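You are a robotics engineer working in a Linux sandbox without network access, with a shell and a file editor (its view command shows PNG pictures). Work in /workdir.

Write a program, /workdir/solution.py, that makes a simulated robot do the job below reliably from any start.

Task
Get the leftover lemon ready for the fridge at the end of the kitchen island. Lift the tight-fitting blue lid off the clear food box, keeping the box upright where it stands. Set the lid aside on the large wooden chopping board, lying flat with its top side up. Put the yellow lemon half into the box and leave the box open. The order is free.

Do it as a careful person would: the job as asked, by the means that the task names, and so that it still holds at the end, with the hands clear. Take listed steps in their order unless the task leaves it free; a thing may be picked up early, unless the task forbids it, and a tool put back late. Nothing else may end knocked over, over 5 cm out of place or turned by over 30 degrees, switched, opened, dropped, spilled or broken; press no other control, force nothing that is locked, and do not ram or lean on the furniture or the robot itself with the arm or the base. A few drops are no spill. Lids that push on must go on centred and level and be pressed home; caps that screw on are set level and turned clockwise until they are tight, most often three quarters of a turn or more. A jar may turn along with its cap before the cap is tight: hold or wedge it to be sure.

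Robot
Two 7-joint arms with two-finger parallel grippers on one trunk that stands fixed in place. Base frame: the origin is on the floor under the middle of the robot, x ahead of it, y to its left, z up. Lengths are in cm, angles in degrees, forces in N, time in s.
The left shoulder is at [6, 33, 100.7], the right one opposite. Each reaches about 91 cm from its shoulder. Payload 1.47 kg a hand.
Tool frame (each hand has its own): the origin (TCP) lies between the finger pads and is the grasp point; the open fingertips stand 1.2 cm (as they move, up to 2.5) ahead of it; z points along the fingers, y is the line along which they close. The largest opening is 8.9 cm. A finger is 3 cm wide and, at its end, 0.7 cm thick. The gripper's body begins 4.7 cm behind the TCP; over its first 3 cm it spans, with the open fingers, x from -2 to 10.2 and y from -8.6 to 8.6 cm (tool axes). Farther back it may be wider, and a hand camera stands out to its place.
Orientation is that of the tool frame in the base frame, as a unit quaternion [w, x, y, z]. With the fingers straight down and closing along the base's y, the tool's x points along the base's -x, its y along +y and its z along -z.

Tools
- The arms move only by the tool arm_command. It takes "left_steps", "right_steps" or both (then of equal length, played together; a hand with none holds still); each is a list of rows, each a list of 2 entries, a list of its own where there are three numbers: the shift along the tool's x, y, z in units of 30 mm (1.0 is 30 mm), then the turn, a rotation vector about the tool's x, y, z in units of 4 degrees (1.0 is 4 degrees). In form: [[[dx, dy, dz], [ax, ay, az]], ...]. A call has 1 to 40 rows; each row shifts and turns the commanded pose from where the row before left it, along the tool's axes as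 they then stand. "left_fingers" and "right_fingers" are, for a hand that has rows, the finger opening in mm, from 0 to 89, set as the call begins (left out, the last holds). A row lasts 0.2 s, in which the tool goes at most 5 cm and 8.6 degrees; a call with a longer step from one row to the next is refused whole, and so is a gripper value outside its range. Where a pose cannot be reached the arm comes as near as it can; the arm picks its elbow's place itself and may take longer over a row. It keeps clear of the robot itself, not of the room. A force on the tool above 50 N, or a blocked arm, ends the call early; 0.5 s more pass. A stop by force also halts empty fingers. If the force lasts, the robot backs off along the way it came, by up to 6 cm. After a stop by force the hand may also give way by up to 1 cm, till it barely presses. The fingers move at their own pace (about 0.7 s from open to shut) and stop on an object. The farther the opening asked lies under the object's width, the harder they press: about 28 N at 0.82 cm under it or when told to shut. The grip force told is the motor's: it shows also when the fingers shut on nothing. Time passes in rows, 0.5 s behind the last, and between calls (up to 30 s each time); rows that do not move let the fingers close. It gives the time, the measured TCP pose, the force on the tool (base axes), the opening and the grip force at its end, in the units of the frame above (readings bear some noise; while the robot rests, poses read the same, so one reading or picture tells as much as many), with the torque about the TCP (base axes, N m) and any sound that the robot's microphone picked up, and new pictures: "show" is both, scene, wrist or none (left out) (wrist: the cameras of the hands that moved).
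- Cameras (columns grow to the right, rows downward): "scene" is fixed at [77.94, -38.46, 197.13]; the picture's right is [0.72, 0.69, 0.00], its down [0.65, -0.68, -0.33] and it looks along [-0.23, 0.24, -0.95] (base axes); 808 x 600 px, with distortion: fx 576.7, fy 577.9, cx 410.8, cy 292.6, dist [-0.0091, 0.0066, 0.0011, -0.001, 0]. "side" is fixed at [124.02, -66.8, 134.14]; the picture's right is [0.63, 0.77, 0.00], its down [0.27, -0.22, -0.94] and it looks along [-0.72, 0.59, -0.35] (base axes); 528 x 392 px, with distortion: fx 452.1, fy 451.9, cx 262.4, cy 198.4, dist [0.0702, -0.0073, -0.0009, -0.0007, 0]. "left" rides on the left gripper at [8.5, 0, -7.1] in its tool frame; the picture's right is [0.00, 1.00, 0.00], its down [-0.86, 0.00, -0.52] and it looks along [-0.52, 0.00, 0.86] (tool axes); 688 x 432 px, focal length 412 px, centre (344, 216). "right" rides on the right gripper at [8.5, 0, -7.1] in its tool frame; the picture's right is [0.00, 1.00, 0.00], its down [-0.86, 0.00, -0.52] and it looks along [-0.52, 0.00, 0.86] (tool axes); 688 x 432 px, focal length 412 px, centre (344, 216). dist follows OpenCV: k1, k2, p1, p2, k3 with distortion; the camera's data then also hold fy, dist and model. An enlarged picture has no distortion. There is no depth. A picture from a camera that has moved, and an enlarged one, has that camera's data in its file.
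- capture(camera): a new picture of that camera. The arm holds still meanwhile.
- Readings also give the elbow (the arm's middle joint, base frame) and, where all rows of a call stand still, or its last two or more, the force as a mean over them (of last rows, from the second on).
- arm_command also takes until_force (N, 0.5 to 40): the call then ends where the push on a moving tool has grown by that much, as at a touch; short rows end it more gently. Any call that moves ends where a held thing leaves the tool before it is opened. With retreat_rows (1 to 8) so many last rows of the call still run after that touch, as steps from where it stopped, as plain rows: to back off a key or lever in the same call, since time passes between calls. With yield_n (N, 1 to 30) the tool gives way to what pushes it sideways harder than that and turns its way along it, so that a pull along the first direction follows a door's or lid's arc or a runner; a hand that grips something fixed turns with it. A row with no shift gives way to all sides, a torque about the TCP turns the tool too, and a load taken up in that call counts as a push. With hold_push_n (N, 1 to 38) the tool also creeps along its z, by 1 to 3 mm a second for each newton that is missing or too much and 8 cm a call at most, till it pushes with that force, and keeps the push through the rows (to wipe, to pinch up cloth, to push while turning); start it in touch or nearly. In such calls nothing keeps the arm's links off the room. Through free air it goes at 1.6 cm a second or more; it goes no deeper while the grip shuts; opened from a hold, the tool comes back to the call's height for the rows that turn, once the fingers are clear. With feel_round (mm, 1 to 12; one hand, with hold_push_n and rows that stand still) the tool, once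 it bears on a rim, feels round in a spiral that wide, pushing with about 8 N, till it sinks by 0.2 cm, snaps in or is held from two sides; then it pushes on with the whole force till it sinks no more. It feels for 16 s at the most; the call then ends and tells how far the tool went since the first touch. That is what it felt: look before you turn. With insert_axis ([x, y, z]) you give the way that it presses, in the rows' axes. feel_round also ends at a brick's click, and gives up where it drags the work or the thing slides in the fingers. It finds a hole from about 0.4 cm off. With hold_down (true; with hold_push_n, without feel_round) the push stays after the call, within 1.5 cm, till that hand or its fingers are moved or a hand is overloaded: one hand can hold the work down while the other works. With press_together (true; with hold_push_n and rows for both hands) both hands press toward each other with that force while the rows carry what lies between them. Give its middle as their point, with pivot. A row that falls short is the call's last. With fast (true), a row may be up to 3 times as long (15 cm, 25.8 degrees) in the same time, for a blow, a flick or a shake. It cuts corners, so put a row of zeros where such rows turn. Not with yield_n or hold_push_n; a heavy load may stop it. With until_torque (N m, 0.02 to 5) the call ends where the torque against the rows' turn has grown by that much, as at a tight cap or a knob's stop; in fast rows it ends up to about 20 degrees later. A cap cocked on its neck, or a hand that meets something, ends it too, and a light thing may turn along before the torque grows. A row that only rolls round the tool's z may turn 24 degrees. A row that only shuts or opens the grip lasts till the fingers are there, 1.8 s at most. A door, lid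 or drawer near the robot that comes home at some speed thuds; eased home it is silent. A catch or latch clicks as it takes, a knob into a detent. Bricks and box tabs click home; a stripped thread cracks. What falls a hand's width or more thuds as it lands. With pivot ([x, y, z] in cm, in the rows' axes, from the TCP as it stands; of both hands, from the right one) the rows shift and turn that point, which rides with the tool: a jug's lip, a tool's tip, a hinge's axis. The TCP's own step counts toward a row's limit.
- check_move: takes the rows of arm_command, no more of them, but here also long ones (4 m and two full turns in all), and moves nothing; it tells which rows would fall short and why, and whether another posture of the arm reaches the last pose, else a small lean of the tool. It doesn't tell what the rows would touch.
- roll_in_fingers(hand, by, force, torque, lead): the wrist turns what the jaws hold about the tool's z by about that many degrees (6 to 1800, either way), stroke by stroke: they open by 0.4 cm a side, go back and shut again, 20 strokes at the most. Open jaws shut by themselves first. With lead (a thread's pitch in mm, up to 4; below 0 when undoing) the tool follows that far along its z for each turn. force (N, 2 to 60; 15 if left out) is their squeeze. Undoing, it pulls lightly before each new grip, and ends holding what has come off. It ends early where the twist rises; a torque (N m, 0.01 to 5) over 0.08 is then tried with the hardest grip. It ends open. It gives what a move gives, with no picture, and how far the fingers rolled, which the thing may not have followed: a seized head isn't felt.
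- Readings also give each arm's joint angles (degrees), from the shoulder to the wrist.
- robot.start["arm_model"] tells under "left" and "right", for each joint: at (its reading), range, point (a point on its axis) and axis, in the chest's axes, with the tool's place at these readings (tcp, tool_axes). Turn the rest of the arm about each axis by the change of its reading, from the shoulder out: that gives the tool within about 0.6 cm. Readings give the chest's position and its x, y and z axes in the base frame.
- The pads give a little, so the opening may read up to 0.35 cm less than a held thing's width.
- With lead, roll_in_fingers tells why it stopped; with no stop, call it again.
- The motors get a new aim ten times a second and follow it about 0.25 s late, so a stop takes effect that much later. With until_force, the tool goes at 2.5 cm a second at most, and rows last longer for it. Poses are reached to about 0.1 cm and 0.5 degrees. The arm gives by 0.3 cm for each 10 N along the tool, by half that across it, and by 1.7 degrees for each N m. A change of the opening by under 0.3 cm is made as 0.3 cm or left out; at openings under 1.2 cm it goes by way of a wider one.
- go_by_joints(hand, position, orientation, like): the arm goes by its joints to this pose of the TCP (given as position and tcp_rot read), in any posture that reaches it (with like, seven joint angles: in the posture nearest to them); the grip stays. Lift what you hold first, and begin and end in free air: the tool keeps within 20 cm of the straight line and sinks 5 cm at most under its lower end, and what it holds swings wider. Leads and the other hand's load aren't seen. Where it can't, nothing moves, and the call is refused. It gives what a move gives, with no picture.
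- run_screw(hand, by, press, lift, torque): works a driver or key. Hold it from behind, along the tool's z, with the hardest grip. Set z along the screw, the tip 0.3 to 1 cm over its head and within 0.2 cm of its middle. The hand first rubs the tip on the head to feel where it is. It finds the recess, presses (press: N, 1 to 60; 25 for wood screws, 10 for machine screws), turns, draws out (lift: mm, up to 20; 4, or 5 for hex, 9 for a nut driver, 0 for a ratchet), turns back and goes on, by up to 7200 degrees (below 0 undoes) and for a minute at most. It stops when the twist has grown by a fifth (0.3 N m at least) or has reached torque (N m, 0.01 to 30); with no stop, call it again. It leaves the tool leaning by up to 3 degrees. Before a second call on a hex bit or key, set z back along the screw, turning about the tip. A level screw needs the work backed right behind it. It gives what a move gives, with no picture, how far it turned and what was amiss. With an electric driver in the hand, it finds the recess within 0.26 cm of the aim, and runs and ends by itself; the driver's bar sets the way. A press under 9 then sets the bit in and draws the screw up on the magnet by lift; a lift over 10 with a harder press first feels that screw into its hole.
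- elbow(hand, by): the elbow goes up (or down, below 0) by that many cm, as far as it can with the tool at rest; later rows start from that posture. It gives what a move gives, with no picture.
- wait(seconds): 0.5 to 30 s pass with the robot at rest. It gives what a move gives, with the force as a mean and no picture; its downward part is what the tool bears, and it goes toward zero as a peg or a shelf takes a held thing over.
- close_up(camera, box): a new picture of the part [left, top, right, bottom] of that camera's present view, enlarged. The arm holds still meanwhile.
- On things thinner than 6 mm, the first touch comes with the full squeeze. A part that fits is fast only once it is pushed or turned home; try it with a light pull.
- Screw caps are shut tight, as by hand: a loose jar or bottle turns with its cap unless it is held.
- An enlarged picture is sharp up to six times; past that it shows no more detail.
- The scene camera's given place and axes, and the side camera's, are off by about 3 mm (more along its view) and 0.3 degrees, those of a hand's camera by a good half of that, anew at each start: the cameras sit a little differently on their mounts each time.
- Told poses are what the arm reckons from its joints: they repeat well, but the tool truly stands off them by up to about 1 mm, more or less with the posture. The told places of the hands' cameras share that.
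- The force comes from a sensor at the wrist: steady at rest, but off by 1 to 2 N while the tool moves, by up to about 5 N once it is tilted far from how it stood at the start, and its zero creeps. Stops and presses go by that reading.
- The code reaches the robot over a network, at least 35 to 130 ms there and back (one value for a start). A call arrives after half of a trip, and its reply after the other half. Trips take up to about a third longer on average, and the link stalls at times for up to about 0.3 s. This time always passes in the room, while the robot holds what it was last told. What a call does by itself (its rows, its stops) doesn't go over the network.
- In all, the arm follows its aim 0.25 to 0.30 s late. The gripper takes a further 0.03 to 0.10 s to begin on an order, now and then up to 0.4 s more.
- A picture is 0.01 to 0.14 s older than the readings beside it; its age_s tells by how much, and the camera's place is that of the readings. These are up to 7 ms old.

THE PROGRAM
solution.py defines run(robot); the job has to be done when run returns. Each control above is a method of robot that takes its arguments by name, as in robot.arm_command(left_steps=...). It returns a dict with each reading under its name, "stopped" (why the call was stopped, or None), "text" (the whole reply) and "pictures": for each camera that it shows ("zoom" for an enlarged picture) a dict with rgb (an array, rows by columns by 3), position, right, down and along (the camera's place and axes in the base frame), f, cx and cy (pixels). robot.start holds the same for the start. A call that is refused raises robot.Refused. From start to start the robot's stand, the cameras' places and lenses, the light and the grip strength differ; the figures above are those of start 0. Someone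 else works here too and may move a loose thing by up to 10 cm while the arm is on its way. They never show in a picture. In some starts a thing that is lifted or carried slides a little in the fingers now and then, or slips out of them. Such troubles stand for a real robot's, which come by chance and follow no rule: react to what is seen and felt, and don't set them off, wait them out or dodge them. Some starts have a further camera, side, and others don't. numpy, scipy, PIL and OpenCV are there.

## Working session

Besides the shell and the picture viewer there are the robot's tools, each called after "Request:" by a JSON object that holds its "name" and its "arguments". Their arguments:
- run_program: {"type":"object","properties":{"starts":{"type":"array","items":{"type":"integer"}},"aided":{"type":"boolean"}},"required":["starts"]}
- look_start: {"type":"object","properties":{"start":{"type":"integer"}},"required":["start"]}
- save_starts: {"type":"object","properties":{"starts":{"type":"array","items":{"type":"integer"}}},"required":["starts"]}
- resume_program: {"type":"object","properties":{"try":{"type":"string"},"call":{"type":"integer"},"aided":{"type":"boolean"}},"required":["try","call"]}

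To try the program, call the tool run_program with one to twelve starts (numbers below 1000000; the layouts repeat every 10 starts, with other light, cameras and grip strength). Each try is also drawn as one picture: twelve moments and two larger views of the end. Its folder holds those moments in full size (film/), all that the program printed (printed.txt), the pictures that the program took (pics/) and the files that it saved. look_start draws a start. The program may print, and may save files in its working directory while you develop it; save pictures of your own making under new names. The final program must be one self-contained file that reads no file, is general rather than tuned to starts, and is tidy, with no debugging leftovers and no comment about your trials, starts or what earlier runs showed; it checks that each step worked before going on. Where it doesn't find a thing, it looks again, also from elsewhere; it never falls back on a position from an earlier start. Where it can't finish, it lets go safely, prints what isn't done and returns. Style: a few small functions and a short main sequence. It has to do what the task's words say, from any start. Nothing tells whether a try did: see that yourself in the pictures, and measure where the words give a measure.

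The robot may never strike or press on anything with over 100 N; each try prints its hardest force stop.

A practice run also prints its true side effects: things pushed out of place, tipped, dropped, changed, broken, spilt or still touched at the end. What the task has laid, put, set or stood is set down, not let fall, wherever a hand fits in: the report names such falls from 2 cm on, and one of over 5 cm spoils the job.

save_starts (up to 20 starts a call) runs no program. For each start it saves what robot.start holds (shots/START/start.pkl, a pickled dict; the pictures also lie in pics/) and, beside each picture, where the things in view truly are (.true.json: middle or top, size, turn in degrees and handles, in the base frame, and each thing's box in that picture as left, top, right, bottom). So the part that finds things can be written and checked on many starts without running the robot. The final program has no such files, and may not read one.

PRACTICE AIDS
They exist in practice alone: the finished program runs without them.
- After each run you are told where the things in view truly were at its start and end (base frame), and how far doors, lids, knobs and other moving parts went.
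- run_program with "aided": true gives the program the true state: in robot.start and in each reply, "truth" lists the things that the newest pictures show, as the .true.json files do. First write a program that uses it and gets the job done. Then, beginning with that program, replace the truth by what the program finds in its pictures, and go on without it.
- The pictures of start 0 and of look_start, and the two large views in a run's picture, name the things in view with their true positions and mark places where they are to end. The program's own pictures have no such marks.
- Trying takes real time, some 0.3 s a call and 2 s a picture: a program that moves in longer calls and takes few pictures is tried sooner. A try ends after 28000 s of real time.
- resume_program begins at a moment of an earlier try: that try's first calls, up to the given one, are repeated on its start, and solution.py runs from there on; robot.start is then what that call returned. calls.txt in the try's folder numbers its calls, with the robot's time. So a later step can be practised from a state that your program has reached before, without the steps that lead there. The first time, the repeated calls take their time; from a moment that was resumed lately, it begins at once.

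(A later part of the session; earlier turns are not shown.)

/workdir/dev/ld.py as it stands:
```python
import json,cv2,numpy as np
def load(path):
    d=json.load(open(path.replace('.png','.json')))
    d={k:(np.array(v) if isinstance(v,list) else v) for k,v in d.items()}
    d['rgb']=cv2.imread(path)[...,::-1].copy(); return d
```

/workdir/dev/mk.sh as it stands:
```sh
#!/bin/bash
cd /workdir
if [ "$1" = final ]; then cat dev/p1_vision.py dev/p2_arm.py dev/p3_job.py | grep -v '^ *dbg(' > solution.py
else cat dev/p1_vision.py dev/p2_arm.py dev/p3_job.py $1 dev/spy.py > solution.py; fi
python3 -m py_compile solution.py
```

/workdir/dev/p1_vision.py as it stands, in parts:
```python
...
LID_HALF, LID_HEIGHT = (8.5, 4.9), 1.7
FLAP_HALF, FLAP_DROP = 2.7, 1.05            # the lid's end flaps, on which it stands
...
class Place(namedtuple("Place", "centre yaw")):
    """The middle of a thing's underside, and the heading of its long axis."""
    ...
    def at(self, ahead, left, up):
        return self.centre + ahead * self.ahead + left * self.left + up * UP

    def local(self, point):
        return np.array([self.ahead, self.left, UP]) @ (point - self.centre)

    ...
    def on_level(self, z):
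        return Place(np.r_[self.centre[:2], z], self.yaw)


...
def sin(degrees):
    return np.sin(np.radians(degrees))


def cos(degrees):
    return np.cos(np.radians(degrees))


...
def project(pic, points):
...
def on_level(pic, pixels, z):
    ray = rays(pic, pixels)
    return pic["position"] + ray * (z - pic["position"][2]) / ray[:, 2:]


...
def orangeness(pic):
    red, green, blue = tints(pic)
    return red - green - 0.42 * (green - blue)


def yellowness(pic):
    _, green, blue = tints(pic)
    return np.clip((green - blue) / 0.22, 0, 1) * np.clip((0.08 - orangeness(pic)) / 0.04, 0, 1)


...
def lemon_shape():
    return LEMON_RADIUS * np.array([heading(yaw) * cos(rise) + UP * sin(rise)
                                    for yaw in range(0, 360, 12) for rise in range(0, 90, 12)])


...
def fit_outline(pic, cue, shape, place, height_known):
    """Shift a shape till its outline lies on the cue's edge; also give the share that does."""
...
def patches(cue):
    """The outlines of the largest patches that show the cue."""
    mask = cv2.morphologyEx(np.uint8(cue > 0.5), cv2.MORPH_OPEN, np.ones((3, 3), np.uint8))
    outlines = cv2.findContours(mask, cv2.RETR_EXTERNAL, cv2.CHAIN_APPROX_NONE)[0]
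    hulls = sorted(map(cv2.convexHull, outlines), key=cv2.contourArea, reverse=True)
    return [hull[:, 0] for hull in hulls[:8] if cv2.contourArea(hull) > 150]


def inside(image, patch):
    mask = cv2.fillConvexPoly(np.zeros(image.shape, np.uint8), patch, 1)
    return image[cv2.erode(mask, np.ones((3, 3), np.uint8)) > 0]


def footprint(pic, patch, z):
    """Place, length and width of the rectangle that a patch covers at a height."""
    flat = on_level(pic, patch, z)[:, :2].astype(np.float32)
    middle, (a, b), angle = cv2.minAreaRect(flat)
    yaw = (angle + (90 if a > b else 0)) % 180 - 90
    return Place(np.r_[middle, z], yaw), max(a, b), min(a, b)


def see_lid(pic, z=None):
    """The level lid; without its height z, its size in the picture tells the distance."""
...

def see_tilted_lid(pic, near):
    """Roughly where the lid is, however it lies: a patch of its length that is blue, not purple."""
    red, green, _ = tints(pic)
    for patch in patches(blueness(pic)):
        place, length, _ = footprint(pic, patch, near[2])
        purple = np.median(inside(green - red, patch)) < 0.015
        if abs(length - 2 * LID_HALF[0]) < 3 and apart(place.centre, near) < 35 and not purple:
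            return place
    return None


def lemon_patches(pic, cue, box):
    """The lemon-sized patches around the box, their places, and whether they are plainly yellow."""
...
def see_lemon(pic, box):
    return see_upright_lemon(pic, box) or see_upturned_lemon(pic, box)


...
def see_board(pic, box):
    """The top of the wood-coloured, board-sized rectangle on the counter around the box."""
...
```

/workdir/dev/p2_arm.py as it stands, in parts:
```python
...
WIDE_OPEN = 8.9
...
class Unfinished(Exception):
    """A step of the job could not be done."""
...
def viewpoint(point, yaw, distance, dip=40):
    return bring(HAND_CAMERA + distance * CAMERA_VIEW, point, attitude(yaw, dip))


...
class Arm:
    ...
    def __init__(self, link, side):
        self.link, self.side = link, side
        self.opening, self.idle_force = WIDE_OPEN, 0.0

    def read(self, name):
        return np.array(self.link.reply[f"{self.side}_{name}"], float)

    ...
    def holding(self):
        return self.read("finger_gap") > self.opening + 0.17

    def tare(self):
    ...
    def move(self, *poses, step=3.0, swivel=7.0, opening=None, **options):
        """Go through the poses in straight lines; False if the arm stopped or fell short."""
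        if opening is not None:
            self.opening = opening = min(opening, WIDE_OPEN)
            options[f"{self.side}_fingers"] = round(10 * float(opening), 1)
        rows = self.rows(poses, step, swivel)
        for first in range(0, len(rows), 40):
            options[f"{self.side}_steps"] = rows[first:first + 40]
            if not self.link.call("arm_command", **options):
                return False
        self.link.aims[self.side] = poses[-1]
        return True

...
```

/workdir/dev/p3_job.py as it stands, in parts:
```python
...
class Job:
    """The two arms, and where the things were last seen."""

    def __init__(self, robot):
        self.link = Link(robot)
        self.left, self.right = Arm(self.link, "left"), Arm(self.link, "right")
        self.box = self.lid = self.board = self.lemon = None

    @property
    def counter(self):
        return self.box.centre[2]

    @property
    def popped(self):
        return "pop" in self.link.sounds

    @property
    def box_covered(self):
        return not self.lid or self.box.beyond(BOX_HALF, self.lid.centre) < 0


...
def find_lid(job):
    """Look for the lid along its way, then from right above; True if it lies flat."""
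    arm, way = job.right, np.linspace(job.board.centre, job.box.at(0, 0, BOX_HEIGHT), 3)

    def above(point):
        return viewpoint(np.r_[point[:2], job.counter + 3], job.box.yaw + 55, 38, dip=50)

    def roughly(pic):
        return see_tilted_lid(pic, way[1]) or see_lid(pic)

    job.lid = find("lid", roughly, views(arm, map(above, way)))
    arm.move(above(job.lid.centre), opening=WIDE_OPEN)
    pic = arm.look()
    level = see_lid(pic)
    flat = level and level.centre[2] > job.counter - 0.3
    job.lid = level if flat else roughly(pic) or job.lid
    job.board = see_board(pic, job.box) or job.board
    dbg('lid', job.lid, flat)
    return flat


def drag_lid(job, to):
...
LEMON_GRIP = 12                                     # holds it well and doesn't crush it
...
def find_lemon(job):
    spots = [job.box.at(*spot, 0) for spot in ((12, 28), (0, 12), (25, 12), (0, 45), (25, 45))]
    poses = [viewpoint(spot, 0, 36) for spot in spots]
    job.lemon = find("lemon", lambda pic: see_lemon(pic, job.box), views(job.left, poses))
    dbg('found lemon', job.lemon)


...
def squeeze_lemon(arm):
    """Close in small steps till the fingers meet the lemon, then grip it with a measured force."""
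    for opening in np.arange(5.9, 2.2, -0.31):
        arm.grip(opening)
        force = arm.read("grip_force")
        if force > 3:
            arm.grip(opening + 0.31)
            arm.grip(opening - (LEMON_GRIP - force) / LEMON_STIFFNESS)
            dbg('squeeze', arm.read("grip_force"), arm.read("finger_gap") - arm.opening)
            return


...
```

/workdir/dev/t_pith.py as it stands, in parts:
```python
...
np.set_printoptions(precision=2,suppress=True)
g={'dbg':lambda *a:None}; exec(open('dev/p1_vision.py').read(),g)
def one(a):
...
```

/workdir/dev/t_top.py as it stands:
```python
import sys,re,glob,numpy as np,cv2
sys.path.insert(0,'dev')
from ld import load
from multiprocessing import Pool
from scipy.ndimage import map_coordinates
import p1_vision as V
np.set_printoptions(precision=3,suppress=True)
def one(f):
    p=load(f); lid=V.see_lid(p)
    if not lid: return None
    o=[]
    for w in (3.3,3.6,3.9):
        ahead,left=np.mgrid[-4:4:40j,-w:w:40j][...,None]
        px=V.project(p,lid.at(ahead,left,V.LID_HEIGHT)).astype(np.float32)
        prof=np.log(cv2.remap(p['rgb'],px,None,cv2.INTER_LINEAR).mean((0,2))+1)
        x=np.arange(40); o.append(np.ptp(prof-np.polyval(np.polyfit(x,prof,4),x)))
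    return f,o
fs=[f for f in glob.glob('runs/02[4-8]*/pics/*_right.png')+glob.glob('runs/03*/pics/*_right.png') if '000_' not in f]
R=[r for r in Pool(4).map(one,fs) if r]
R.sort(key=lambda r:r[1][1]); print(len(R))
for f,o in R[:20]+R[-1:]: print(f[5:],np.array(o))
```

```bash
cd /workdir && python3 - <<'EOF'
p='dev/p1_vision.py'; s=open(p).read()
s=s.replace('''def see_tilted_lid''','''def shows_top_side(pic, lid):
    """Whether the shading across the lid shows the sunk panel of its top; its inside is plain."""
    ahead, left = np.mgrid[-4:4:40j, -3.3:3.3:40j][..., None]
    pixels = project(pic, lid.at(ahead, left, LID_HEIGHT)).astype(np.float32)
    shading = np.log1p(cv2.remap(pic["rgb"], pixels, None, cv2.INTER_LINEAR).mean((0, 2)))
    smooth = np.polyval(np.polyfit(range(40), shading, 4), range(40))
    return np.ptp(shading - smooth) > 0.045


def see_tilted_lid''')
open(p,'w').write(s)
p='dev/p3_job.py'; s=open(p).read()
s=s.replace('''    level = see_lid(pic)
    flat = level and level.centre[2] > job.counter - 0.3
    job.lid = level if flat else roughly(pic) or job.lid
    job.board = see_board(pic, job.box) or job.board
    dbg('lid', job.lid, flat)
''','''    level = see_lid(pic)
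    flat = level and level.centre[2] > job.counter - 0.3
    job.lid = level if flat else roughly(pic) or job.lid
    job.board = see_board(pic, job.box) or job.board
    dbg('lid', job.lid, flat)
    if flat and not shows_top_side(pic, level):
        raise Unfinished("the lid has landed upside down")
''')
open(p,'w').write(s)
EOF
cat >> dev/t_top.py <<'EOF'
print(sorted(round(o[0],3) for f,o in R[19:])[:10], sum(V.shows_top_side(load(f),V.see_lid(load(f))) for f,o in R[19:]), len(R[19:]))
EOF
python3 dev/t_top.py | tail -1; python3 - <<'EOF'
import pickle
s=pickle.load(open('/workdir/shots/200/start.pkl','rb')); r=s['pictures']['right']['rgb']; print(r.dtype,r.flags['C_CONTIGUOUS'],r.shape)
EOF
grep -B14 -A3 "squeeze 4" runs/031_start44/log.txt | sed 's/ M\[[^]]*\]//; s/Place(centre=array//; s/, yaw=[^)]*//' | cut -c1-110
```

```text
[np.float64(0.052), np.float64(0.108), np.float64(0.15), np.float64(0.154), np.float64(0.158), np.float64(0.162), np.float64(0.18), np.float64(0.182), np.float64(0.184), np.float64(0.205)] 98 98
uint8 True (432, 688, 3)
```

```bash
cd /workdir && sed -i 's/-3.3:3.3:40j/-3.6:3.6:40j/; s/smooth) > 0.045/smooth) > 0.09/' dev/p1_vision.py; grep -B16 -A3 "squeeze [34]\." runs/031_start44/log.txt | sed 's/ M\[[^]]*\]//; s/Place(centre=array//; s/, yaw=[^)]*//' | cut -c1-110
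```

```text
#144 t201.5 cmd left_fingers=72.0 | L [60.1 20.24 113.67] F[-0.6 1.1 0.1] g7.16/0.0
#145 t205.0 cmd  | L [70.79 17.43 101.65] F[-0.5 -0.2 0.3] g7.16/0.0
#146 t-1.0 capture camera=left
.. lemon ([70.93, 17.81, 91.84]))
#147 t208.5 cmd until_force=3 | L [70.73 17.79 94.96] F[-0.1 0.0 0.6] g7.16/0.0
.. close ([70.93, 17.81, 91.84])) False
#148 t209.2 cmd  | L [70.73 17.79 94.96] F[-0.1 0.0 0.5] g7.16/0.1
#149 t212.3 cmd until_force=2.0 | L [70.81 17.77 93.79] F[0.1 0.3 1.0] g7.16/0.1 STOP row 12 (left hand): touc
#150 t213.6 cmd  | L [70.75 17.78 94.23] F[-0.3 0.1 0.2] g7.16/0.1
#151 t214.9 cmd left_fingers=59.0 | L [70.75 17.77 94.23] F[-0.3 0.0 0.3] g5.89/0.0
#152 t216.1 cmd left_fingers=55.9 | L [70.75 17.77 94.23] F[-0.5 -0.2 0.2] g5.56/0.3
#153 t217.3 cmd left_fingers=52.8 | L [70.74 17.76 94.23] F[-0.5 -0.1 0.1] g5.29/0.1
#154 t218.4 cmd left_fingers=49.7 | L [70.74 17.76 94.25] F[-0.1 0.2 0.5] g4.97/0.1
#155 t220.1 cmd left_fingers=46.6 | L [70.73 17.76 94.34] F[-0.3 1.0 1.6] g4.67/10.1 STOP row 3 (left hand): t
#156 t221.3 cmd left_fingers=49.7 | L [70.73 17.76 94.33] F[-0.1 0.4 0.2] g4.97/0.1
#157 t223.1 cmd left_fingers=45.7 | L [70.73 17.76 94.36] F[-0.1 0.4 0.7] g4.75/3.7
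.. squeeze 3.7 0.18047619047618824
#158 t-1.0 capture camera=left
#159 t225.0 cmd  | L [70.68 17.63 101.95] F[-0.6 0.0 0.0] g4.56/0.1 STOP row 6 (left hand): the held thing lef
#160 t-1.0 capture camera=left
```

```bash
cd /workdir && python3 - <<'EOF'
p='dev/p2_arm.py'; s=open(p).read()
s=s.replace('''        return self.read("finger_gap") > self.opening + 0.17
''','''        return self.read("grip_force") > 1.2 and self.read("finger_gap") > 0.17
''')
s=s.replace('''        self.link, self.side = link, side
        self.opening, self.idle_force = WIDE_OPEN, 0.0
''','''        self.link, self.side, self.idle_force = link, side, 0.0
''')
s=s.replace('''            self.opening = opening = min(opening, WIDE_OPEN)
            options[f"{self.side}_fingers"] = round(10 * float(opening), 1)
''','''            options[f"{self.side}_fingers"] = round(10 * float(min(opening, WIDE_OPEN)), 1)
''')
pose='''    @property
    def pose(self):
        return self.read("position"), Rotation.from_quat(np.roll(self.read("tcp_rot"), -1))

'''
s=s.replace(pose,'').replace('''    @property
    def aim(self):''',pose+'''    @property
    def aim(self):''')
open(p,'w').write(s)
p='dev/p3_job.py'; s=open(p).read()
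s=s.replace('''            dbg('squeeze', arm.read("grip_force"), arm.read("finger_gap") - arm.opening)
            return
''','''            dbg('squeeze', arm.read("grip_force"), arm.read("finger_gap"))
        if arm.read("grip_force") > LEMON_GRIP / 2:
            return
''')
s=s.replace('''    spots = [job.box.at(*spot, 0) for spot in ((12, 28), (0, 12), (25, 12), (0, 45), (25, 45))]
    poses = [viewpoint(spot, 0, 36) for spot in spots]
''','''    poses = [viewpoint(job.box.at(ahead, left, 0), 0, 36)
             for ahead in (10, 0, 22) for left in (25, 8, 40)]
''')
open(p,'w').write(s)
EOF
grep -n "\.opening" dev/p*.py; dev/mk.sh final; python3 -m pyflakes solution.py 2>&1 | head; awk 'length>100{print FILENAME":"FNR": "$0}' solution.py; wc -l solution.py; for n in $(grep -oE "^(def [a-z_]+|[A-Z_]+)" solution.py | sed 's/def //'); do c=$(grep -cw $n solution.py); [ $c -lt 2 ] && echo unused $n; done
python3 - <<'EOF'
import glob,re,collections
C=collections.Counter()
for f in glob.glob('/workdir/runs/0[23][0-9]_*/log.txt'):
    if f[14:17]<'024': continue
    for l in open(f):
        m=re.search(r'\| (\w) .* g([\d.]+)/([\d.]+)',l)
        if m and .6<float(m.group(3))<6 and not (m.group(1)=='L' and 4.3<float(m.group(2))<5.8): C[(m.group(1),round(float(m.group(2))),round(float(m.group(3))),' '.join(re.findall(r'(\w+)=',l)))]+=1
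print(C)
EOF
```

```text
python3.13: No module named pyflakes
solution.py:131:     flaps = [(a * (LID_HALF[0] + 0.15), b * FLAP_HALF, -FLAP_DROP) for a in (-1, 1) for b in (-1, 1)]
solution.py:541:         way = [(box.at(ahead, 0, up), turn) for ahead, up in ((-12, 3.2), (-10.5, 2.5), (-5.7, 2.5))]
861 solution.py
unused L
Counter({('R', 3, 1, 'until_force'): 7, ('R', 3, 1, 'right_fingers'): 4, ('R', 9, 1, 'hold_push_n'): 3, ('L', 9, 1, 'until_force'): 3, ('R', 3, 2, 'right_fingers'): 3, ('L', 7, 1, 'until_force'): 2, ('R', 2, 2, ''): 1, ('R', 4, 1, 'right_fingers'): 1, ('R', 4, 2, 'until_force'): 1, ('L', 6, 1, 'left_fingers'): 1})
```

```bash
cd /workdir && python3 - <<'EOF'
p='dev/p1_vision.py'; s=open(p).read()
s=s.replace('''    flaps = [(a * (LID_HALF[0] + 0.15), b * FLAP_HALF, -FLAP_DROP) for a in (-1, 1) for b in (-1, 1)]
''','''    flaps = [(a * (LID_HALF[0] + 0.15), b * FLAP_HALF, -FLAP_DROP)
             for a in (-1, 1) for b in (-1, 1)]
''')
open(p,'w').write(s)
p='dev/p3_job.py'; s=open(p).read()
s=s.replace('''        way = [(box.at(ahead, 0, up), turn) for ahead, up in ((-12, 3.2), (-10.5, 2.5), (-5.7, 2.5))]
        if arm.move(*way, until_force=5):
''','''        way = box.at(-12, 0, 3.2), box.at(-10.5, 0, 2.5), box.at(-5.7, 0, 2.5)
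        if arm.move(*[(point, turn) for point in way], until_force=5):
''')
open(p,'w').write(s)
EOF
dev/mk.sh
```

```text
(no output)
```

Request:
{"name": "run_program", "arguments": {"starts": [14,20,44,133,134,135,136,137,138,139,140,141]}}

```text
start 14: the program ran to its end; ended at 145 s after 94 calls; force stops 0; side effects: none; picture: runs/032_start14/film.png
truly, at the start (base frame, cm): food box middle [61.1, 10.9, 94.8], turned -175.0 degrees; lid middle [61.1, 10.9, 97.7], turned -175.0 degrees; wooden board middle [65.3, -24.9, 92.9], turned -175.0 degrees; lemon half middle [73.5, 40.1, 93.3], turned 95.0 degrees
truly, at the end (base frame, cm): food box middle [61.2, 10.9, 94.8], turned -174.0 degrees; lid middle [64.3, -24.8, 95.8], turned -175.0 degrees; wooden board middle [65.3, -24.9, 92.9], turned -175.0 degrees; lemon half middle [61.2, 10.7, 93.7], turned 41.0 degrees; orange half middle [92.3, 31.8, 93.7], turned 95.0 degrees
truly, parts that move: island towel cabinet top drawer slides from 0 (shut) to 408 (open) mm: 51.1 at the start, 51.1 to 51.1 on the way, 51.1 at the end
Done: the lid lies on the board and the lemon is in the open box.

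start 20: the program ran to its end; ended at 114 s after 74 calls; force stops 0; side effects: none; picture: runs/032_start20/film.png
truly, at the start (base frame, cm): food box middle [56.8, -0.9, 94.3], turned 177.0 degrees; lid middle [56.8, -0.9, 97.2], turned 177.0 degrees; wooden board middle [55.9, -36.9, 92.3], turned 177.0 degrees; lemon half middle [73.2, 26.3, 92.7], turned 87.0 degrees
truly, at the end (base frame, cm): food box middle [57.0, -0.8, 94.3], turned 177.0 degrees; lid middle [55.4, -37.3, 95.3], turned 176.0 degrees; wooden board middle [55.9, -36.9, 92.3], turned 177.0 degrees; lemon half middle [56.7, -0.8, 93.1], turned 0.0 degrees; orange half middle [90.7, 15.3, 93.1], turned 87.0 degrees
Done: the lid lies on the board and the lemon is in the open box.

start 44: the program ran to its end; ended at 142 s after 96 calls; force stops 0; side effects: none; picture: runs/032_start44/film.png
truly, at the start (base frame, cm): food box middle [61.0, 10.9, 94.8], turned -175.0 degrees; lid middle [61.0, 10.9, 97.7], turned -175.0 degrees; wooden board middle [65.3, -24.8, 92.9], turned -175.0 degrees; lemon half middle [73.5, 40.2, 93.3], turned 95.0 degrees
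truly, at the end (base frame, cm): food box middle [61.2, 11.0, 94.8], turned -175.0 degrees; lid middle [65.4, -25.5, 95.8], turned -175.0 degrees; wooden board middle [65.3, -24.8, 92.9], turned -175.0 degrees; lemon half middle [61.0, 10.8, 93.7], turned 39.0 degrees; orange half middle [92.3, 31.8, 93.7], turned 95.0 degrees
Done: the lid lies on the board and the lemon is in the open box.

start 133: the program ran to its end; ended at 111 s after 69 calls; force stops 0; side effects: none; picture: runs/032_start133/film.png
truly, at the start (base frame, cm): food box middle [58.3, 12.7, 94.6], turned -176.0 degrees; lid middle [58.3, 12.7, 97.5], turned -176.0 degrees; wooden board middle [61.8, -23.1, 92.7], turned -176.0 degrees; lemon half middle [71.3, 41.7, 93.0], turned 94.0 degrees
truly, at the end (base frame, cm): food box middle [58.4, 12.9, 94.6], turned -176.0 degrees; lid middle [60.8, -24.4, 95.6], turned -176.0 degrees; wooden board middle [61.8, -23.1, 92.7], turned -176.0 degrees; lemon half middle [58.5, 13.0, 93.4], turned 1.0 degrees; orange half middle [89.9, 33.0, 93.4], turned 94.0 degrees
Done: the lid lies on the board and the lemon is in the open box.

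start 134: the program ran to its end; ended at 114 s after 71 calls; force stops 0; side effects: none; picture: runs/032_start134/film.png
truly, at the start (base frame, cm): food box middle [61.1, 10.9, 94.8], turned -175.0 degrees; lid middle [61.1, 10.9, 97.7], turned -175.0 degrees; wooden board middle [65.3, -24.9, 92.9], turned -175.0 degrees; lemon half middle [73.5, 40.1, 93.3], turned 95.0 degrees
truly, at the end (base frame, cm): food box middle [61.2, 11.0, 94.8], turned -175.0 degrees; lid middle [65.5, -24.6, 95.8], turned -175.0 degrees; wooden board middle [65.3, -24.9, 92.9], turned -175.0 degrees; lemon half middle [61.2, 11.0, 93.7], turned 4.0 degrees; orange half middle [92.3, 31.8, 93.7], turned 95.0 degrees
Done: the lid lies on the board and the lemon is in the open box.

start 135: the program ran to its end; ended at 111 s after 70 calls; force stops 0; side effects: none; picture: runs/032_start135/film.png
truly, at the start (base frame, cm): food box middle [60.0, 12.2, 93.6], turned -176.0 degrees; lid middle [60.0, 12.2, 96.6], turned -176.0 degrees; wooden board middle [63.7, -23.6, 91.7], turned -176.0 degrees; lemon half middle [72.7, 41.2, 92.1], turned 94.0 degrees
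truly, at the end (base frame, cm): food box middle [60.1, 12.2, 93.7], turned -175.0 degrees; lid middle [64.0, -23.2, 94.7], turned -175.0 degrees; wooden board middle [63.7, -23.6, 91.7], turned -176.0 degrees; lemon half middle [60.0, 12.1, 92.5], turned -1.0 degrees; orange half middle [91.5, 32.7, 92.5], turned 94.0 degrees
Done: the lid lies on the board and the lemon is in the open box.

start 136: the program ran to its end; ended at 197 s after 137 calls; force stops 0; side effects: none; picture: runs/032_start136/film.png
truly, at the start (base frame, cm): food box middle [57.6, 3.1, 95.1], turned 177.0 degrees; lid middle [57.6, 3.1, 98.0], turned 177.0 degrees; wooden board middle [56.9, -32.9, 93.2], turned 177.0 degrees; lemon half middle [73.9, 30.4, 93.5], turned 87.0 degrees
truly, at the end (base frame, cm): food box middle [57.8, 3.1, 95.1], turned 177.0 degrees; lid middle [56.9, -32.3, 96.1], turned -175.0 degrees; wooden board middle [56.9, -32.9, 93.2], turned 177.0 degrees; lemon half middle [57.7, 3.0, 93.9], turned -22.0 degrees; orange half middle [91.4, 19.5, 93.9], turned 87.0 degrees
Done: the lid lies on the board and the lemon is in the open box.

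start 137: the program ran to its end; ended at 111 s after 69 calls; force stops 0; side effects: none; picture: runs/032_start137/film.png
truly, at the start (base frame, cm): food box middle [52.6, 2.4, 94.4], turned 177.0 degrees; lid middle [52.6, 2.4, 97.3], turned 177.0 degrees; wooden board middle [51.5, -33.6, 92.5], turned 177.0 degrees; lemon half middle [69.3, 29.4, 92.8], turned 87.0 degrees
truly, at the end (base frame, cm): food box middle [52.8, 2.5, 94.4], turned 176.0 degrees; lid middle [51.9, -34.2, 95.4], turned 176.0 degrees; wooden board middle [51.5, -33.6, 92.5], turned 177.0 degrees; lemon half middle [52.5, 2.2, 93.3], turned -3.0 degrees; orange half middle [86.6, 18.4, 93.2], turned 87.0 degrees
Done: the lid lies on the board and the lemon is in the open box.

start 138: the program ran to its end; ended at 110 s after 72 calls; force stops 0; side effects: none; picture: runs/032_start138/film.png
truly, at the start (base frame, cm): food box middle [61.8, 8.4, 94.0], turned -179.0 degrees; lid middle [61.8, 8.4, 96.9], turned -179.0 degrees; wooden board middle [63.2, -27.5, 92.1], turned -179.0 degrees; lemon half middle [76.4, 36.6, 92.4], turned 91.0 degrees
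truly, at the end (base frame, cm): food box middle [62.1, 8.3, 94.0], turned -179.0 degrees; lid middle [63.6, -27.8, 95.0], turned 180.0 degrees; wooden board middle [63.2, -27.5, 92.1], turned -179.0 degrees; lemon half middle [61.8, 7.9, 92.8], turned -15.0 degrees; orange half middle [94.6, 26.8, 92.8], turned 91.0 degrees
Done: the lid lies on the board and the lemon is in the open box.

start 139: the program ran to its end; ended at 176 s after 95 calls; force stops 0; side effects: none; picture: runs/032_start139/film.png
truly, at the start (base frame, cm): food box middle [56.3, 5.6, 93.6], turned -177.0 degrees; lid middle [56.3, 5.6, 96.5], turned -177.0 degrees; wooden board middle [59.1, -30.3, 91.7], turned -177.0 degrees; lemon half middle [69.9, 34.3, 92.0], turned 93.0 degrees
truly, at the end (base frame, cm): food box middle [56.5, 5.5, 93.6], turned -177.0 degrees; lid middle [59.1, -29.8, 94.6], turned -177.0 degrees; wooden board middle [59.1, -30.3, 91.7], turned -177.0 degrees; lemon half middle [56.4, 5.6, 92.4], turned 4.0 degrees; orange half middle [88.3, 25.3, 92.4], turned 93.0 degrees
Done: the lid lies on the board and the lemon is in the open box.

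start 140: the program ran to its end; ended at 111 s after 69 calls; force stops 0; side effects: none; picture: runs/032_start140/film.png
truly, at the start (base frame, cm): food box middle [56.8, -0.9, 94.3], turned 177.0 degrees; lid middle [56.8, -0.9, 97.2], turned 177.0 degrees; wooden board middle [55.9, -36.9, 92.3], turned 177.0 degrees; lemon half middle [73.2, 26.3, 92.7], turned 87.0 degrees
truly, at the end (base frame, cm): food box middle [56.9, -0.9, 94.3], turned 177.0 degrees; lid middle [55.8, -36.3, 95.3], turned 177.0 degrees; wooden board middle [55.9, -36.9, 92.3], turned 177.0 degrees; lemon half middle [56.8, -0.8, 93.1], turned 0.0 degrees; orange half middle [90.7, 15.3, 93.1], turned 87.0 degrees
Done: the lid lies on the board and the lemon is in the open box.

start 141: the program ran to its end; ended at 115 s after 70 calls; force stops 0; side effects: none; picture: runs/032_start141/film.png
truly, at the start (base frame, cm): food box middle [56.9, 10.4, 94.7], turned -177.0 degrees; lid middle [56.9, 10.4, 97.7], turned -177.0 degrees; wooden board middle [60.1, -25.5, 92.8], turned -177.0 degrees; lemon half middle [70.2, 39.2, 93.2], turned 93.0 degrees
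truly, at the end (base frame, cm): food box middle [57.1, 10.6, 94.8], turned -177.0 degrees; lid middle [59.6, -25.6, 95.8], turned -177.0 degrees; wooden board middle [60.1, -25.5, 92.8], turned -177.0 degrees; lemon half middle [56.8, 10.5, 93.6], turned 1.0 degrees; orange half middle [88.8, 30.3, 93.6], turned 93.0 degrees
truly, parts that move: island towel cabinet top drawer slides from 0 (shut) to 408 (open) mm: 28.9 at the start, 28.9 to 28.9 on the way, 28.9 at the end
Done: the lid lies on the board and the lemon is in the open box.
```

```bash
cd /workdir && python3 dev/rep.py 032
```

```text
133: w-3.83 pop lidT b0.85 l sq11/5.31 s0.01 b0.89 Done
134: w-3.82 pop lidT b0.81 l sq11/5.24 s0.02 b0.82 Done
135: w-3.88 pop lidT b0.83 l sq12/5.25 s0.57 b0.83 Done
136: w-3.79 pop LOST#33R+8.9s lidT b0.83 l sq10/5.28 LOST#63L+3.6s s7.04 b0.81 l sq11/5.15 LOST#86L+3.3s s7.11 b0.78 l sq11/5.25 LOST#107L+2.2s heldX s7.25 b0.77 l sq10/5.20 s0.00 b0.82 Done
137: w-3.84 pop lidT b0.89 l sq12/5.36 s0.03 b0.92 Done
138: w-3.81 pop lidT b0.90 l sq12/5.21 LOST#68L+6.2s s6.80 b0.92 Done
139: w-3.73 pop LOST#31R+6.4s lidT lidT lidT b0.82 l sq13/5.36 s0.02 b0.83 Done
14: w-3.81 pop lidT b0.81 l sq10/5.24 LOST#66L+4.8s s6.81 b0.79 l sq12/5.32 s0.01 b0.79 Done
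140: w-3.95 pop lidT b0.80 l sq12/5.24 s0.03 b0.78 Done
141: w-3.78 pop lidT b0.85 l sq10/5.32 s-0.03 b0.86 Done
20: w-3.63 pop lidT b0.74 l sq12/5.21 s-0.02 b0.74 Done
44: w-3.62 pop lidT b0.95 l sq12/5.29 LOST#66L+4.4s s6.77 b0.95 l sq10/5.37 s0.02 b0.93 Done
```

```bash
cd /workdir && dev/mk.sh final && grep -n -i "dbg\|spy\|truth\|open(\|start [0-9]" solution.py; awk 'length>100' solution.py; sed -n 31,35p runs/032_start136/calls.txt | cut -c1-200; sed -n '/^def find_lid/,$p' solution.py
```

```text
31 46.7 s arm_command
32 48.6 s arm_command
33 53.2 s arm_command
34 55.4 s arm_command
35 56.5 s arm_command
def find_lid(job):
    """Look for the lid along its way, then from right above; True if it lies flat."""
    arm, way = job.right, np.linspace(job.board.centre, job.box.at(0, 0, BOX_HEIGHT), 3)

    def above(point):
        return viewpoint(np.r_[point[:2], job.counter + 3], job.box.yaw + 55, 38, dip=50)

    def roughly(pic):
        return see_tilted_lid(pic, way[1]) or see_lid(pic)

    job.lid = find("lid", roughly, views(arm, map(above, way)))
    arm.move(above(job.lid.centre), opening=WIDE_OPEN)
    pic = arm.look()
    level = see_lid(pic)
    flat = level and level.centre[2] > job.counter - 0.3
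    job.lid = level if flat else roughly(pic) or job.lid
    job.board = see_board(pic, job.box) or job.board
    if flat and not shows_top_side(pic, level):
        raise Unfinished("the lid has landed upside down")
    return flat


def drag_lid(job, to):
    """Slide the loose lid to a point under two fingertips; topple it if it stands on its edge."""
    arm, lid = job.right, job.lid.on_level(job.counter)
    arm.move(bring(OPEN_TIP_CORNER, lid.at(0, 0, 13), attitude(lid.yaw + 90, 75)))
    if not arm.shift(-11.5 * UP, step=0.25, until_force=2):
        if arm.where(OPEN_TIP_CORNER)[2] > job.counter + 8.5:
            to = lid.at(0, 4, 0)
        arm.shift((to - lid.centre) * [1, 1, 0], step=0.2, hold_push_n=5)
    arm.rise_to(job.counter + 16, step=1.5)


def scoop_lid(job):
    """Slide a fingertip under the skirt of the lid on the counter, pinch it and lift it."""
    arm, lid = job.right, job.lid.on_level(job.counter)
    arm.move(beside(lid, 0, 12, SCOOP_DIP), beside(lid, 0, 6, SCOOP_DIP), opening=4.2)
    if arm.shift(-3.5 * UP, until_force=3):
        arm.touch(-2 * UP)
    arm.shift(0.12 * UP)
    arm.shift(2.6 * lid.left, step=0.25, until_force=4)
    for opening, rise in ((3.2, 0), (2.6, 0.4), (0, 1)):
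        arm.shift(rise * UP, step=0.15, opening=opening)
    arm.move(beside(lid, -0.5, BOARD_HEIGHT + 5, SCOOP_DIP - 8), step=0.6)


def move_lid(job):
    """Get the lid from the box onto the board, from wherever it may slip to on the way."""
    survey(job)
    feel_counter(job)
    hold_box(job)
    flat, off_board = True, np.inf
    for _ in range(9):
        if job.box_covered:
            take_lid_off(job)
            lay_lid_down(job, PINCH_DIP + 4, PINCH_DIP + 15, beside(job.box, 10, 8.2),
                         beside(job.box, 16, BOARD_HEIGHT + 5, PINCH_DIP + 4))
        elif flat and off_board > LID_HALF[1] + 4.5:
            scoop_lid(job)
            lay_lid_down(job, SCOOP_DIP - 8, SCOOP_DIP - 8)
        else:
            drag_lid(job, job.board.centre if off_board < -0.5 else job.box.at(0, -12, 0))
        flat = find_lid(job)
        off_board = job.board.beyond(BOARD_HALF, job.lid.centre)
        if flat and off_board < -LID_HALF[0]:
            return release_box(job)
    raise Unfinished("the lid keeps slipping away")


# --------------------------------------------------------------------------- the lemon

LEMON_GRIP = 12                                     # holds it well and doesn't crush it
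LEMON_STIFFNESS = 21                                # N for each cm that the fingers squeeze
LEFT_SHOULDER = np.array([6.0, 33.0, 100.7])


def lemon_attitude(job):
    """Heading and dip for the left hand: leaning out for reach, and square to a nearby box."""
    along, across = np.abs(job.box.local(job.lemon.centre)[:2]) - BOX_HALF
    dip = 90 - np.clip(2 * (apart(job.lemon.centre, LEFT_SHOULDER) - 64), 0, 42)
    if max(along, across) < 8:
        return job.box.yaw - (0 if along > max(across, 0) else 90), dip
    return bearing(job.lemon.centre - LEFT_SHOULDER), dip


def around_lemon(job, height):
    yaw, dip = lemon_attitude(job)
    tips = np.array([-1.2 * cos(dip), 0.0, 2.3])
    return bring(tips, job.lemon.at(0, 0, height), attitude(yaw, dip))


def find_lemon(job):
    poses = [viewpoint(job.box.at(ahead, left, 0), 0, 36)
             for ahead in (10, 0, 22) for left in (25, 8, 40)]
    job.lemon = find("lemon", lambda pic: see_lemon(pic, job.box), views(job.left, poses))


def aim_at_lemon(job):
    """Hover over the lemon till it is seen twice in the same place; True if it is upright."""
    arm = job.left
    for _ in range(6):
        arm.rise_to(job.counter + 10, opening=7.2)
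        arm.move(around_lemon(job, 10), around_lemon(job, 7.5))
        pic = arm.look()
        before, seen = job.lemon, see_lemon(pic, job.box)
        if not seen:
            arm.rise_to(job.counter + 12)
            find_lemon(job)
            continue
        job.lemon = seen
        if apart(seen.centre, before.centre) < 1:
            return see_upright_lemon(pic, job.box) is not None
    raise Unfinished("the lemon can't be made out from close by")


def squeeze_lemon(arm):
    """Close in small steps till the fingers meet the lemon, then grip it with a measured force."""
    for opening in np.arange(5.9, 2.2, -0.31):
        arm.grip(opening)
        force = arm.read("grip_force")
        if force > 3:
            arm.grip(opening + 0.31)
            arm.grip(opening - (LEMON_GRIP - force) / LEMON_STIFFNESS)
        if arm.read("grip_force") > LEMON_GRIP / 2:
            return


def grip_lemon(job):
    """Lower the open fingers around the lemon down to the counter, and close them on it."""
    arm = job.left
    for _ in range(4):
        upright = aim_at_lemon(job)
        if not arm.move(around_lemon(job, 6.5), around_lemon(job, 0.8), until_force=3):
            continue
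        seen = see_upright_lemon(arm.look(), job.box) if upright else job.lemon
        if seen and apart(seen.centre, job.lemon.centre) < 0.6:
            job.lemon = seen
            arm.move(around_lemon(job, 0.8), step=0.2)
            arm.touch(-2 * UP)
            arm.shift(0.45 * UP, step=0.2)
            return squeeze_lemon(arm)


def look_into_box(job):
    """Look at the open box from above, follow it if it has moved, and give the picture."""
    job.left.rise_to(job.counter + 12, step=1.5)
    for _ in range(2):
        job.left.move(viewpoint(job.box.at(0, 6, BOX_HEIGHT), job.box.yaw - 90, 26, dip=60), step=2)
        pic = job.left.look()
        seen = see_open_box(pic, job.box)
        if seen and apart(seen.centre, job.box.centre) < 0.8:
            break
        job.box = seen or job.box
    return pic


def lower_into_box(job):
    """Carry the gripped lemon over the rim and down to the floor; else back to where it lay."""
    arm = job.left
    (grip_point, grip_turn), grip_view = arm.pose, arm.look()
    dip = max(lemon_attitude(job)[1], 78)
    sag = LEMON_RADIUS * sin(dip - lemon_attitude(job)[1])
    depth = BOX_HEIGHT + 1 - BOX_FLOOR
    lifted = grip_point + (BOX_HEIGHT + 1.5 + sag) * UP, grip_turn
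    arm.move(lifted, step=1.5)
    for _ in range(3):
        lemon = see_upright_lemon({**grip_view, "rgb": arm.look()["rgb"]}, job.box) or job.lemon
        held = grip_turn.inv().apply(lemon.centre - grip_point)
        hover = bring(held, job.box.at(0, 0, BOX_HEIGHT + 1 + sag), attitude(job.box.yaw - 90, dip))
        if arm.holding and arm.move(hover):
            if arm.shift((0.9 - depth) * UP, step=0.4, until_force=2):
                arm.touch(-1.8 * UP, force=1.5)
        if not arm.holding or hover[0][2] - arm.pose[0][2] > depth - 1.2:
            return
        look_into_box(job)
    arm.move(lifted, step=2)
    arm.touch(grip_point - lifted[0])


def lemon_in_box(job):
    lemon = see_lemon(look_into_box(job), job.box)
    return lemon and job.box.beyond(BOX_HALF, lemon.centre) < -1.5


def move_lemon(job):
    """Get the lemon into the open box, from wherever it may move or slip to."""
    if job.box_covered:
        raise Unfinished("the box is not open")
    look_into_box(job)
    for _ in range(14):
        find_lemon(job)
        grip_lemon(job)
        if job.left.holding:
            lower_into_box(job)
        job.left.grip(job.left.read("finger_gap") + 1.2)
        if lemon_in_box(job):
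            return
    raise Unfinished("the lemon won't go into the box")


# ----------------------------------------------------------------------------- the job

def clear_hands(job):
    """Set down whatever a hand still holds, let go of it and draw back to the hand's own side."""
    for arm, side in ((job.right, -35), (job.left, 15)):
        if arm.holding:
            arm.move(arm.pose)
            arm.touch(-20 * UP)
            arm.grip(arm.read("finger_gap") + 1.1)
            arm.shift(arm.aim[1].apply([0, 0, -7]), step=1)
        arm.rise_to(job.counter + 15)
        arm.move((job.box.at(-8, side, 20), arm.aim[1]))


def attempt(job, part, shortfall):
    try:
        part(job)
        return True
    except (Unfinished, job.link.robot.Refused) as trouble:
        print(f"Not done: {shortfall} ({trouble}).")
        if job.box:
            clear_hands(job)
        return False


def run(robot):
    job = Job(robot)
    lid_done = attempt(job, move_lid, "the lid is not flat on the board")
    lemon_done = attempt(job, move_lemon, "the lemon is not in the box")
    if lid_done and lemon_done:
        print("Done: the lid lies on the board and the lemon is in the open box.")
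```

```bash
cd /workdir && cat > dev/t_empty.py <<'EOF'
import sys,re,glob,numpy as np,cv2
sys.path.insert(0,'dev')
from ld import load
from multiprocessing import Pool
import p1_vision as V
num=lambda s:[float(x) for x in re.findall(r'-?\d+\.?\d*(?:e-?\d+)?',s)]
def one(d):
    L=open(d+'/log.txt').read()
    if '.. open box' not in L: return None
    k=len(re.findall('camera=left',L[:L.index('.. open box')]))
    b=num(re.findall(r'\.\. box (.*)',L)[-1]); box=V.Place(np.array(b[:3]),b[3])
    P=sorted(glob.glob(d+'/pics/*left.png')); p=load(P[k])
    s=V.see_lemon(p,box)
    ring=V.project(p,np.array([box.at(a*8,c*4.5,z) for a in(-1,1) for c in (-1,1) for z in (0,6)])).astype(np.int32)
    return d[5:],s and box.local(s.centre)[:2].round(1),round(float(np.percentile(V.inside(1.6*V.yellowness(p),cv2.convexHull(ring)[:,0]),90)),2)
R=[r for r in Pool(4).map(one,glob.glob('runs/02[4-8]_*')+glob.glob('runs/03*')) if r]
print(len(R),[r for r in R if r[1] is not None]); print(sorted(R,key=lambda r:-r[2])[:8])
EOF
python3 dev/t_empty.py
```

```text
91 [('026_start39', array([-19.1,  -6. ]), 0.0), ('030_start131', array([-16.3,  -7.4]), 0.0), ('031_start40', array([-17.8,  -7.4]), 0.03)]
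[('028_start113', None, 0.07), ('031_start45', None, 0.07), ('032_start14', None, 0.07), ('027_start103', None, 0.06), ('027_start109', None, 0.06), ('028_start103', None, 0.06), ('027_start106', None, 0.06), ('025_start23', None, 0.06)]
```

```bash
cd /workdir && cat > dev/t_round.py <<'EOF'
import sys,re,glob,numpy as np,cv2
sys.path.insert(0,'dev')
from ld import load
from multiprocessing import Pool
import p1_vision as V
num=lambda s:[float(x) for x in re.findall(r'-?\d+\.?\d*(?:e-?\d+)?',s)]
def one(d):
    L=open(d+'/log.txt').read(); o=[]
    b=num(re.findall(r'\.\. box (.*)',L)[-1]); box=V.Place(np.array(b[:3]),b[3]); z=b[2]
    known=[np.array(num(l)[:2]) for l in re.findall(r'\.\. (?:close|lemon|in box) Place(.*)',L)]+[box.at(15,28,0)[:2]]
    for f in sorted(glob.glob(d+'/pics/*left.png'))[3:]+sorted(glob.glob(d+'/pics/*scene.png'))[3:]:
        pic=load(f)
        if pic['position'][2]-z<14: continue
        pith = int(0.6 * pic["f"] / (pic["position"][2] - z)) | 1
        lit = pic["rgb"][..., 0] > 0.5 * np.median(pic["rgb"][..., 0])
        cue = cv2.morphologyEx(1.6 * V.yellowness(pic) * lit, cv2.MORPH_CLOSE, np.ones((pith, pith)))
        for patch,pl,y in V.lemon_patches(pic,cue,box):
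            if not y: continue
            loc=box.local(pl.centre); true=min(np.linalg.norm(k-pl.centre[:2]) for k in known)<7 and loc[0]>-11 and loc[1]>-15
            c,r=cv2.minEnclosingCircle(patch)
            ring=(np.array(c)+1.3*r*np.c_[np.cos(np.arange(0,6.28,.2)),np.sin(np.arange(0,6.28,.2))])
            out=np.nanmedian(V.map_coordinates(cue,ring.T[::-1],order=0,cval=np.nan))
            o.append((f[5:],true,loc[0],loc[1],cv2.contourArea(patch)/(np.pi*r*r),np.median(V.inside(cue,patch)),out))
    return o
R=sum(Pool(4).map(one,glob.glob('runs/02[4-8]_*')+glob.glob('runs/03*')),[])
np.set_printoptions(precision=2,suppress=True)
for t in (True,False):
    A=np.array([r[2:] for r in R if r[1]==t]); A=np.c_[A,A[:,3]-A[:,4]]; print(t,len(A))
    for q in (0,1,5,50,95,100): print(' ',q,np.percentile(A,q,axis=0))
print(sorted({r[0].split('/')[0]+r[0][-9:-4] for r in R if not r[1]}))
print([(r[0],np.array(r[2:])) for r in R if not r[1] and r[4]>.55 and r[5]-r[6]>.3][:12])
EOF
python3 dev/t_round.py 2>&1 | grep -v Warn
```

```text
True 817
  0 [-2.61 -8.09  0.49  0.58  0.    0.47]
  1 [-0.48 -1.46  0.57  0.73  0.    0.63]
  5 [-0.   -0.31  0.71  0.78  0.    0.74]
  50 [11.68 14.46  0.91  1.6   0.03  1.53]
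  95 [15.61 28.46  0.97  1.6   0.12  1.6 ]
  100 [23.44 32.1   0.98  1.6   0.22  1.6 ]
False 29
  0 [-24.15 -44.16   0.22   0.     0.    -0.04]
  1 [-23.95 -42.06   0.26   0.14   0.    -0.03]
  5 [-22.87 -30.41   0.38   0.5    0.     0.01]
  50 [-16.69  -6.23   0.57   0.56   0.04   0.54]
  95 [34.39 19.47  0.84  1.6   0.49  1.56]
  100 [34.43 23.91  0.89  1.6   0.5   1.56]
['024_start1scene', '024_start20_left', '024_start20scene', '026_start33scene', '026_start39_left', '027_start104scene', '030_start131_left', '031_start40_left', '031_start46scene', '031_start49scene', '032_start44_left']
[('024_start20/pics/085_left.png', array([2.81, 8.2 , 0.89, 0.89, 0.02])), ('024_start20/pics/088_left.png', array([2.65, 7.3 , 0.57, 0.82, 0.  ])), ('024_start20/pics/090_left.png', array([3.09, 8.09, 0.78, 0.9 , 0.04])), ('024_start20/pics/086_scene.png', array([3.25, 8.5 , 0.83, 0.84, 0.09])), ('024_start20/pics/098_scene.png', array([3.3 , 8.48, 0.83, 0.83, 0.05])), ('026_start39/pics/058_left.png', array([-20.18,  -6.27,   0.56,   0.54,   0.  ])), ('026_start39/pics/085_left.png', array([-20.09,  -6.2 ,   0.59,   0.54,   0.  ])), ('026_start39/pics/113_left.png', array([-20.15,  -6.23,   0.57,   0.55,   0.  ])), ('030_start131/pics/117_left.png', array([-16.69,  -7.67,   0.61,   0.53,   0.  ])), ('031_start49/pics/047_scene.png', array([34.35, 19.47,  0.84,  1.6 ,  0.04])), ('031_start49/pics/063_scene.png', array([34.35, 19.47,  0.83,  1.6 ,  0.04])), ('031_start49/pics/090_scene.png', array([34.43, 19.46,  0.82,  1.6 ,  0.04]))]
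```

```bash
cd /workdir && sed -i 's/o.append((f\[5:\],true,.*/o.append((f[5:],true,loc[0],loc[1],V.footprint(pic,patch,z+2)[1],np.median(V.inside(cue,patch)),V.footprint(pic,patch,z+2)[2]))/; s/<14: continue/<1: continue/; /^print(/d' dev/t_round.py && cat >> dev/t_round.py <<'EOF'
print([(r[0],np.array(r[2:])) for r in R if r[1] and r[4]>6.5][:8])
print([np.array(r[2:]) for r in R if r[2]>30])
print([(r[0],np.array(r[2:])) for r in R if r[1] and r[5]<.7][:8])
EOF
python3 dev/t_round.py 2>&1 | grep -v Warn | sed -n '1,7p;15,20p'
```

```text
True 1071
  0 [-2.61 -8.09  3.59  0.53  2.27 -5.98]
  1 [-0.37 -1.05  3.79  0.72  2.92 -4.46]
  5 [ 0.01 -0.29  4.06  0.78  3.33 -4.14]
  50 [11.9  23.61  5.52  1.6   5.04 -3.62]
  95 [16.54 28.42  6.2   1.6   5.67 -1.74]
  100 [24.45 32.44  7.51  1.6   6.51 -0.94]
[('028_start115/pics/077_left.png', array([12.06, 27.59,  7.44,  1.6 ,  5.54])), ('024_start12/pics/081_left.png', array([ 5.22, 31.89,  7.06,  1.6 ,  5.99])), ('028_start119/pics/017_left.png', array([15.04, 27.62,  6.53,  1.6 ,  5.55])), ('028_start119/pics/084_left.png', array([11.25, 27.73,  7.17,  1.6 ,  4.49])), ('027_start103/pics/079_left.png', array([11.59, 27.89,  7.15,  1.6 ,  5.24])), ('027_start103/pics/139_left.png', array([ 5.27, 27.79,  7.01,  1.6 ,  5.32])), ('027_start110/pics/076_left.png', array([12.01, 27.86,  7.13,  1.6 ,  5.61])), ('028_start120/pics/079_left.png', array([11.88, 28.03,  7.5 ,  1.6 ,  6.06]))]
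[array([34.35, 19.47,  5.82,  1.6 ,  5.34]), array([34.35, 19.47,  5.82,  1.6 ,  5.34]), array([34.43, 19.46,  5.66,  1.6 ,  5.34]), array([34.43, 19.46,  5.66,  1.6 ,  5.34]), array([34.34, 19.47,  5.83,  1.6 ,  5.34]), array([34.35, 19.47,  5.82,  1.6 ,  5.34]), array([34.33, 19.39,  5.83,  1.6 ,  5.51])]
[('025_start28/pics/114_scene.png', array([3.13, 9.05, 4.45, 0.66, 4.19])), ('025_start23/pics/110_left.png', array([ 1.3 , 10.98,  6.54,  0.53,  6.51])), ('026_start25/pics/110_left.png', array([ 0.75, 12.69,  4.88,  0.53,  2.92])), ('026_start25/pics/138_left.png', array([ 4.74, 12.02,  5.85,  0.6 ,  3.72])), ('026_start25/pics/145_left.png', array([ 2.03, 11.16,  4.83,  0.67,  3.26])), ('026_start25/pics/154_left.png', array([ 2.4 , 11.14,  5.75,  0.59,  5.13])), ('026_start25/pics/177_left.png', array([ 1.43, 11.09,  5.56,  0.65,  4.94])), ('026_start25/pics/180_left.png', array([ 1.58, 11.11,  5.74,  0.58,  5.14]))]
```

```bash
cd /workdir && grep "^\.\. \(found\|lemon\|close\)" runs/031_start49/log.txt | cut -c1-70; python3 - <<'EOF'
import sys,glob,numpy as np,cv2
sys.path.insert(0,'/workdir/dev')
from ld import load
import p1_vision as V
box=V.Place(np.array([56.3,5.6,90.6]),3); T=[]
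for f in ['runs/031_start49/pics/047_scene.png']+sorted(glob.glob('runs/031_start49/pics/*left.png'))[4:6]+['runs/031_start49/pics/007_left.png']:
    p=load(f); cue=V.yellowness(p)
    for patch in V.patches(cue):
        pl,l,w=V.footprint(p,patch,91.6)
        print(f[-13:],pl.centre.round(1),round(l,1),round(w,1),np.median(V.inside(V.orangeness(p),patch)).round(3),V.fit_outline(p,cue,V.lemon_shape(),pl.on_level(90.6),True)[1])
    T.append(cv2.resize(p['rgb'],(400,280)))
    if 'scene' in f: T.append(cv2.resize(np.dstack([np.uint8(255*cue)]*3),(400,280)))
cv2.imwrite('/tmp/m.png',np.hstack(T[:3])[...,::-1])
EOF
```

```text
.. found lemon Place(centre=array([89.63, 26.87, 90.56]), yaw=39.37038
.. lemon None
.. found lemon Place(centre=array([69.98, 34.4 , 90.56]), yaw=0.289992
.. lemon Place(centre=array([69.86, 34.3 , 90.56]), yaw=-6.62917566716
.. close Place(centre=array([69.76, 34.28, 90.56]), yaw=5.237129367750
047_scene.png [70.2 35.2 91.6] 5.5 5.5 -0.196 0.975
047_scene.png [89.5 26.8 91.6] 5.3 4.7 0.024 1.0
/170_left.png [69.7 34.4 91.6] 5.7 5.5 -0.086 1.0
/007_left.png [70.  34.3 91.6] 6.9 5.9 -0.082 0.65
```

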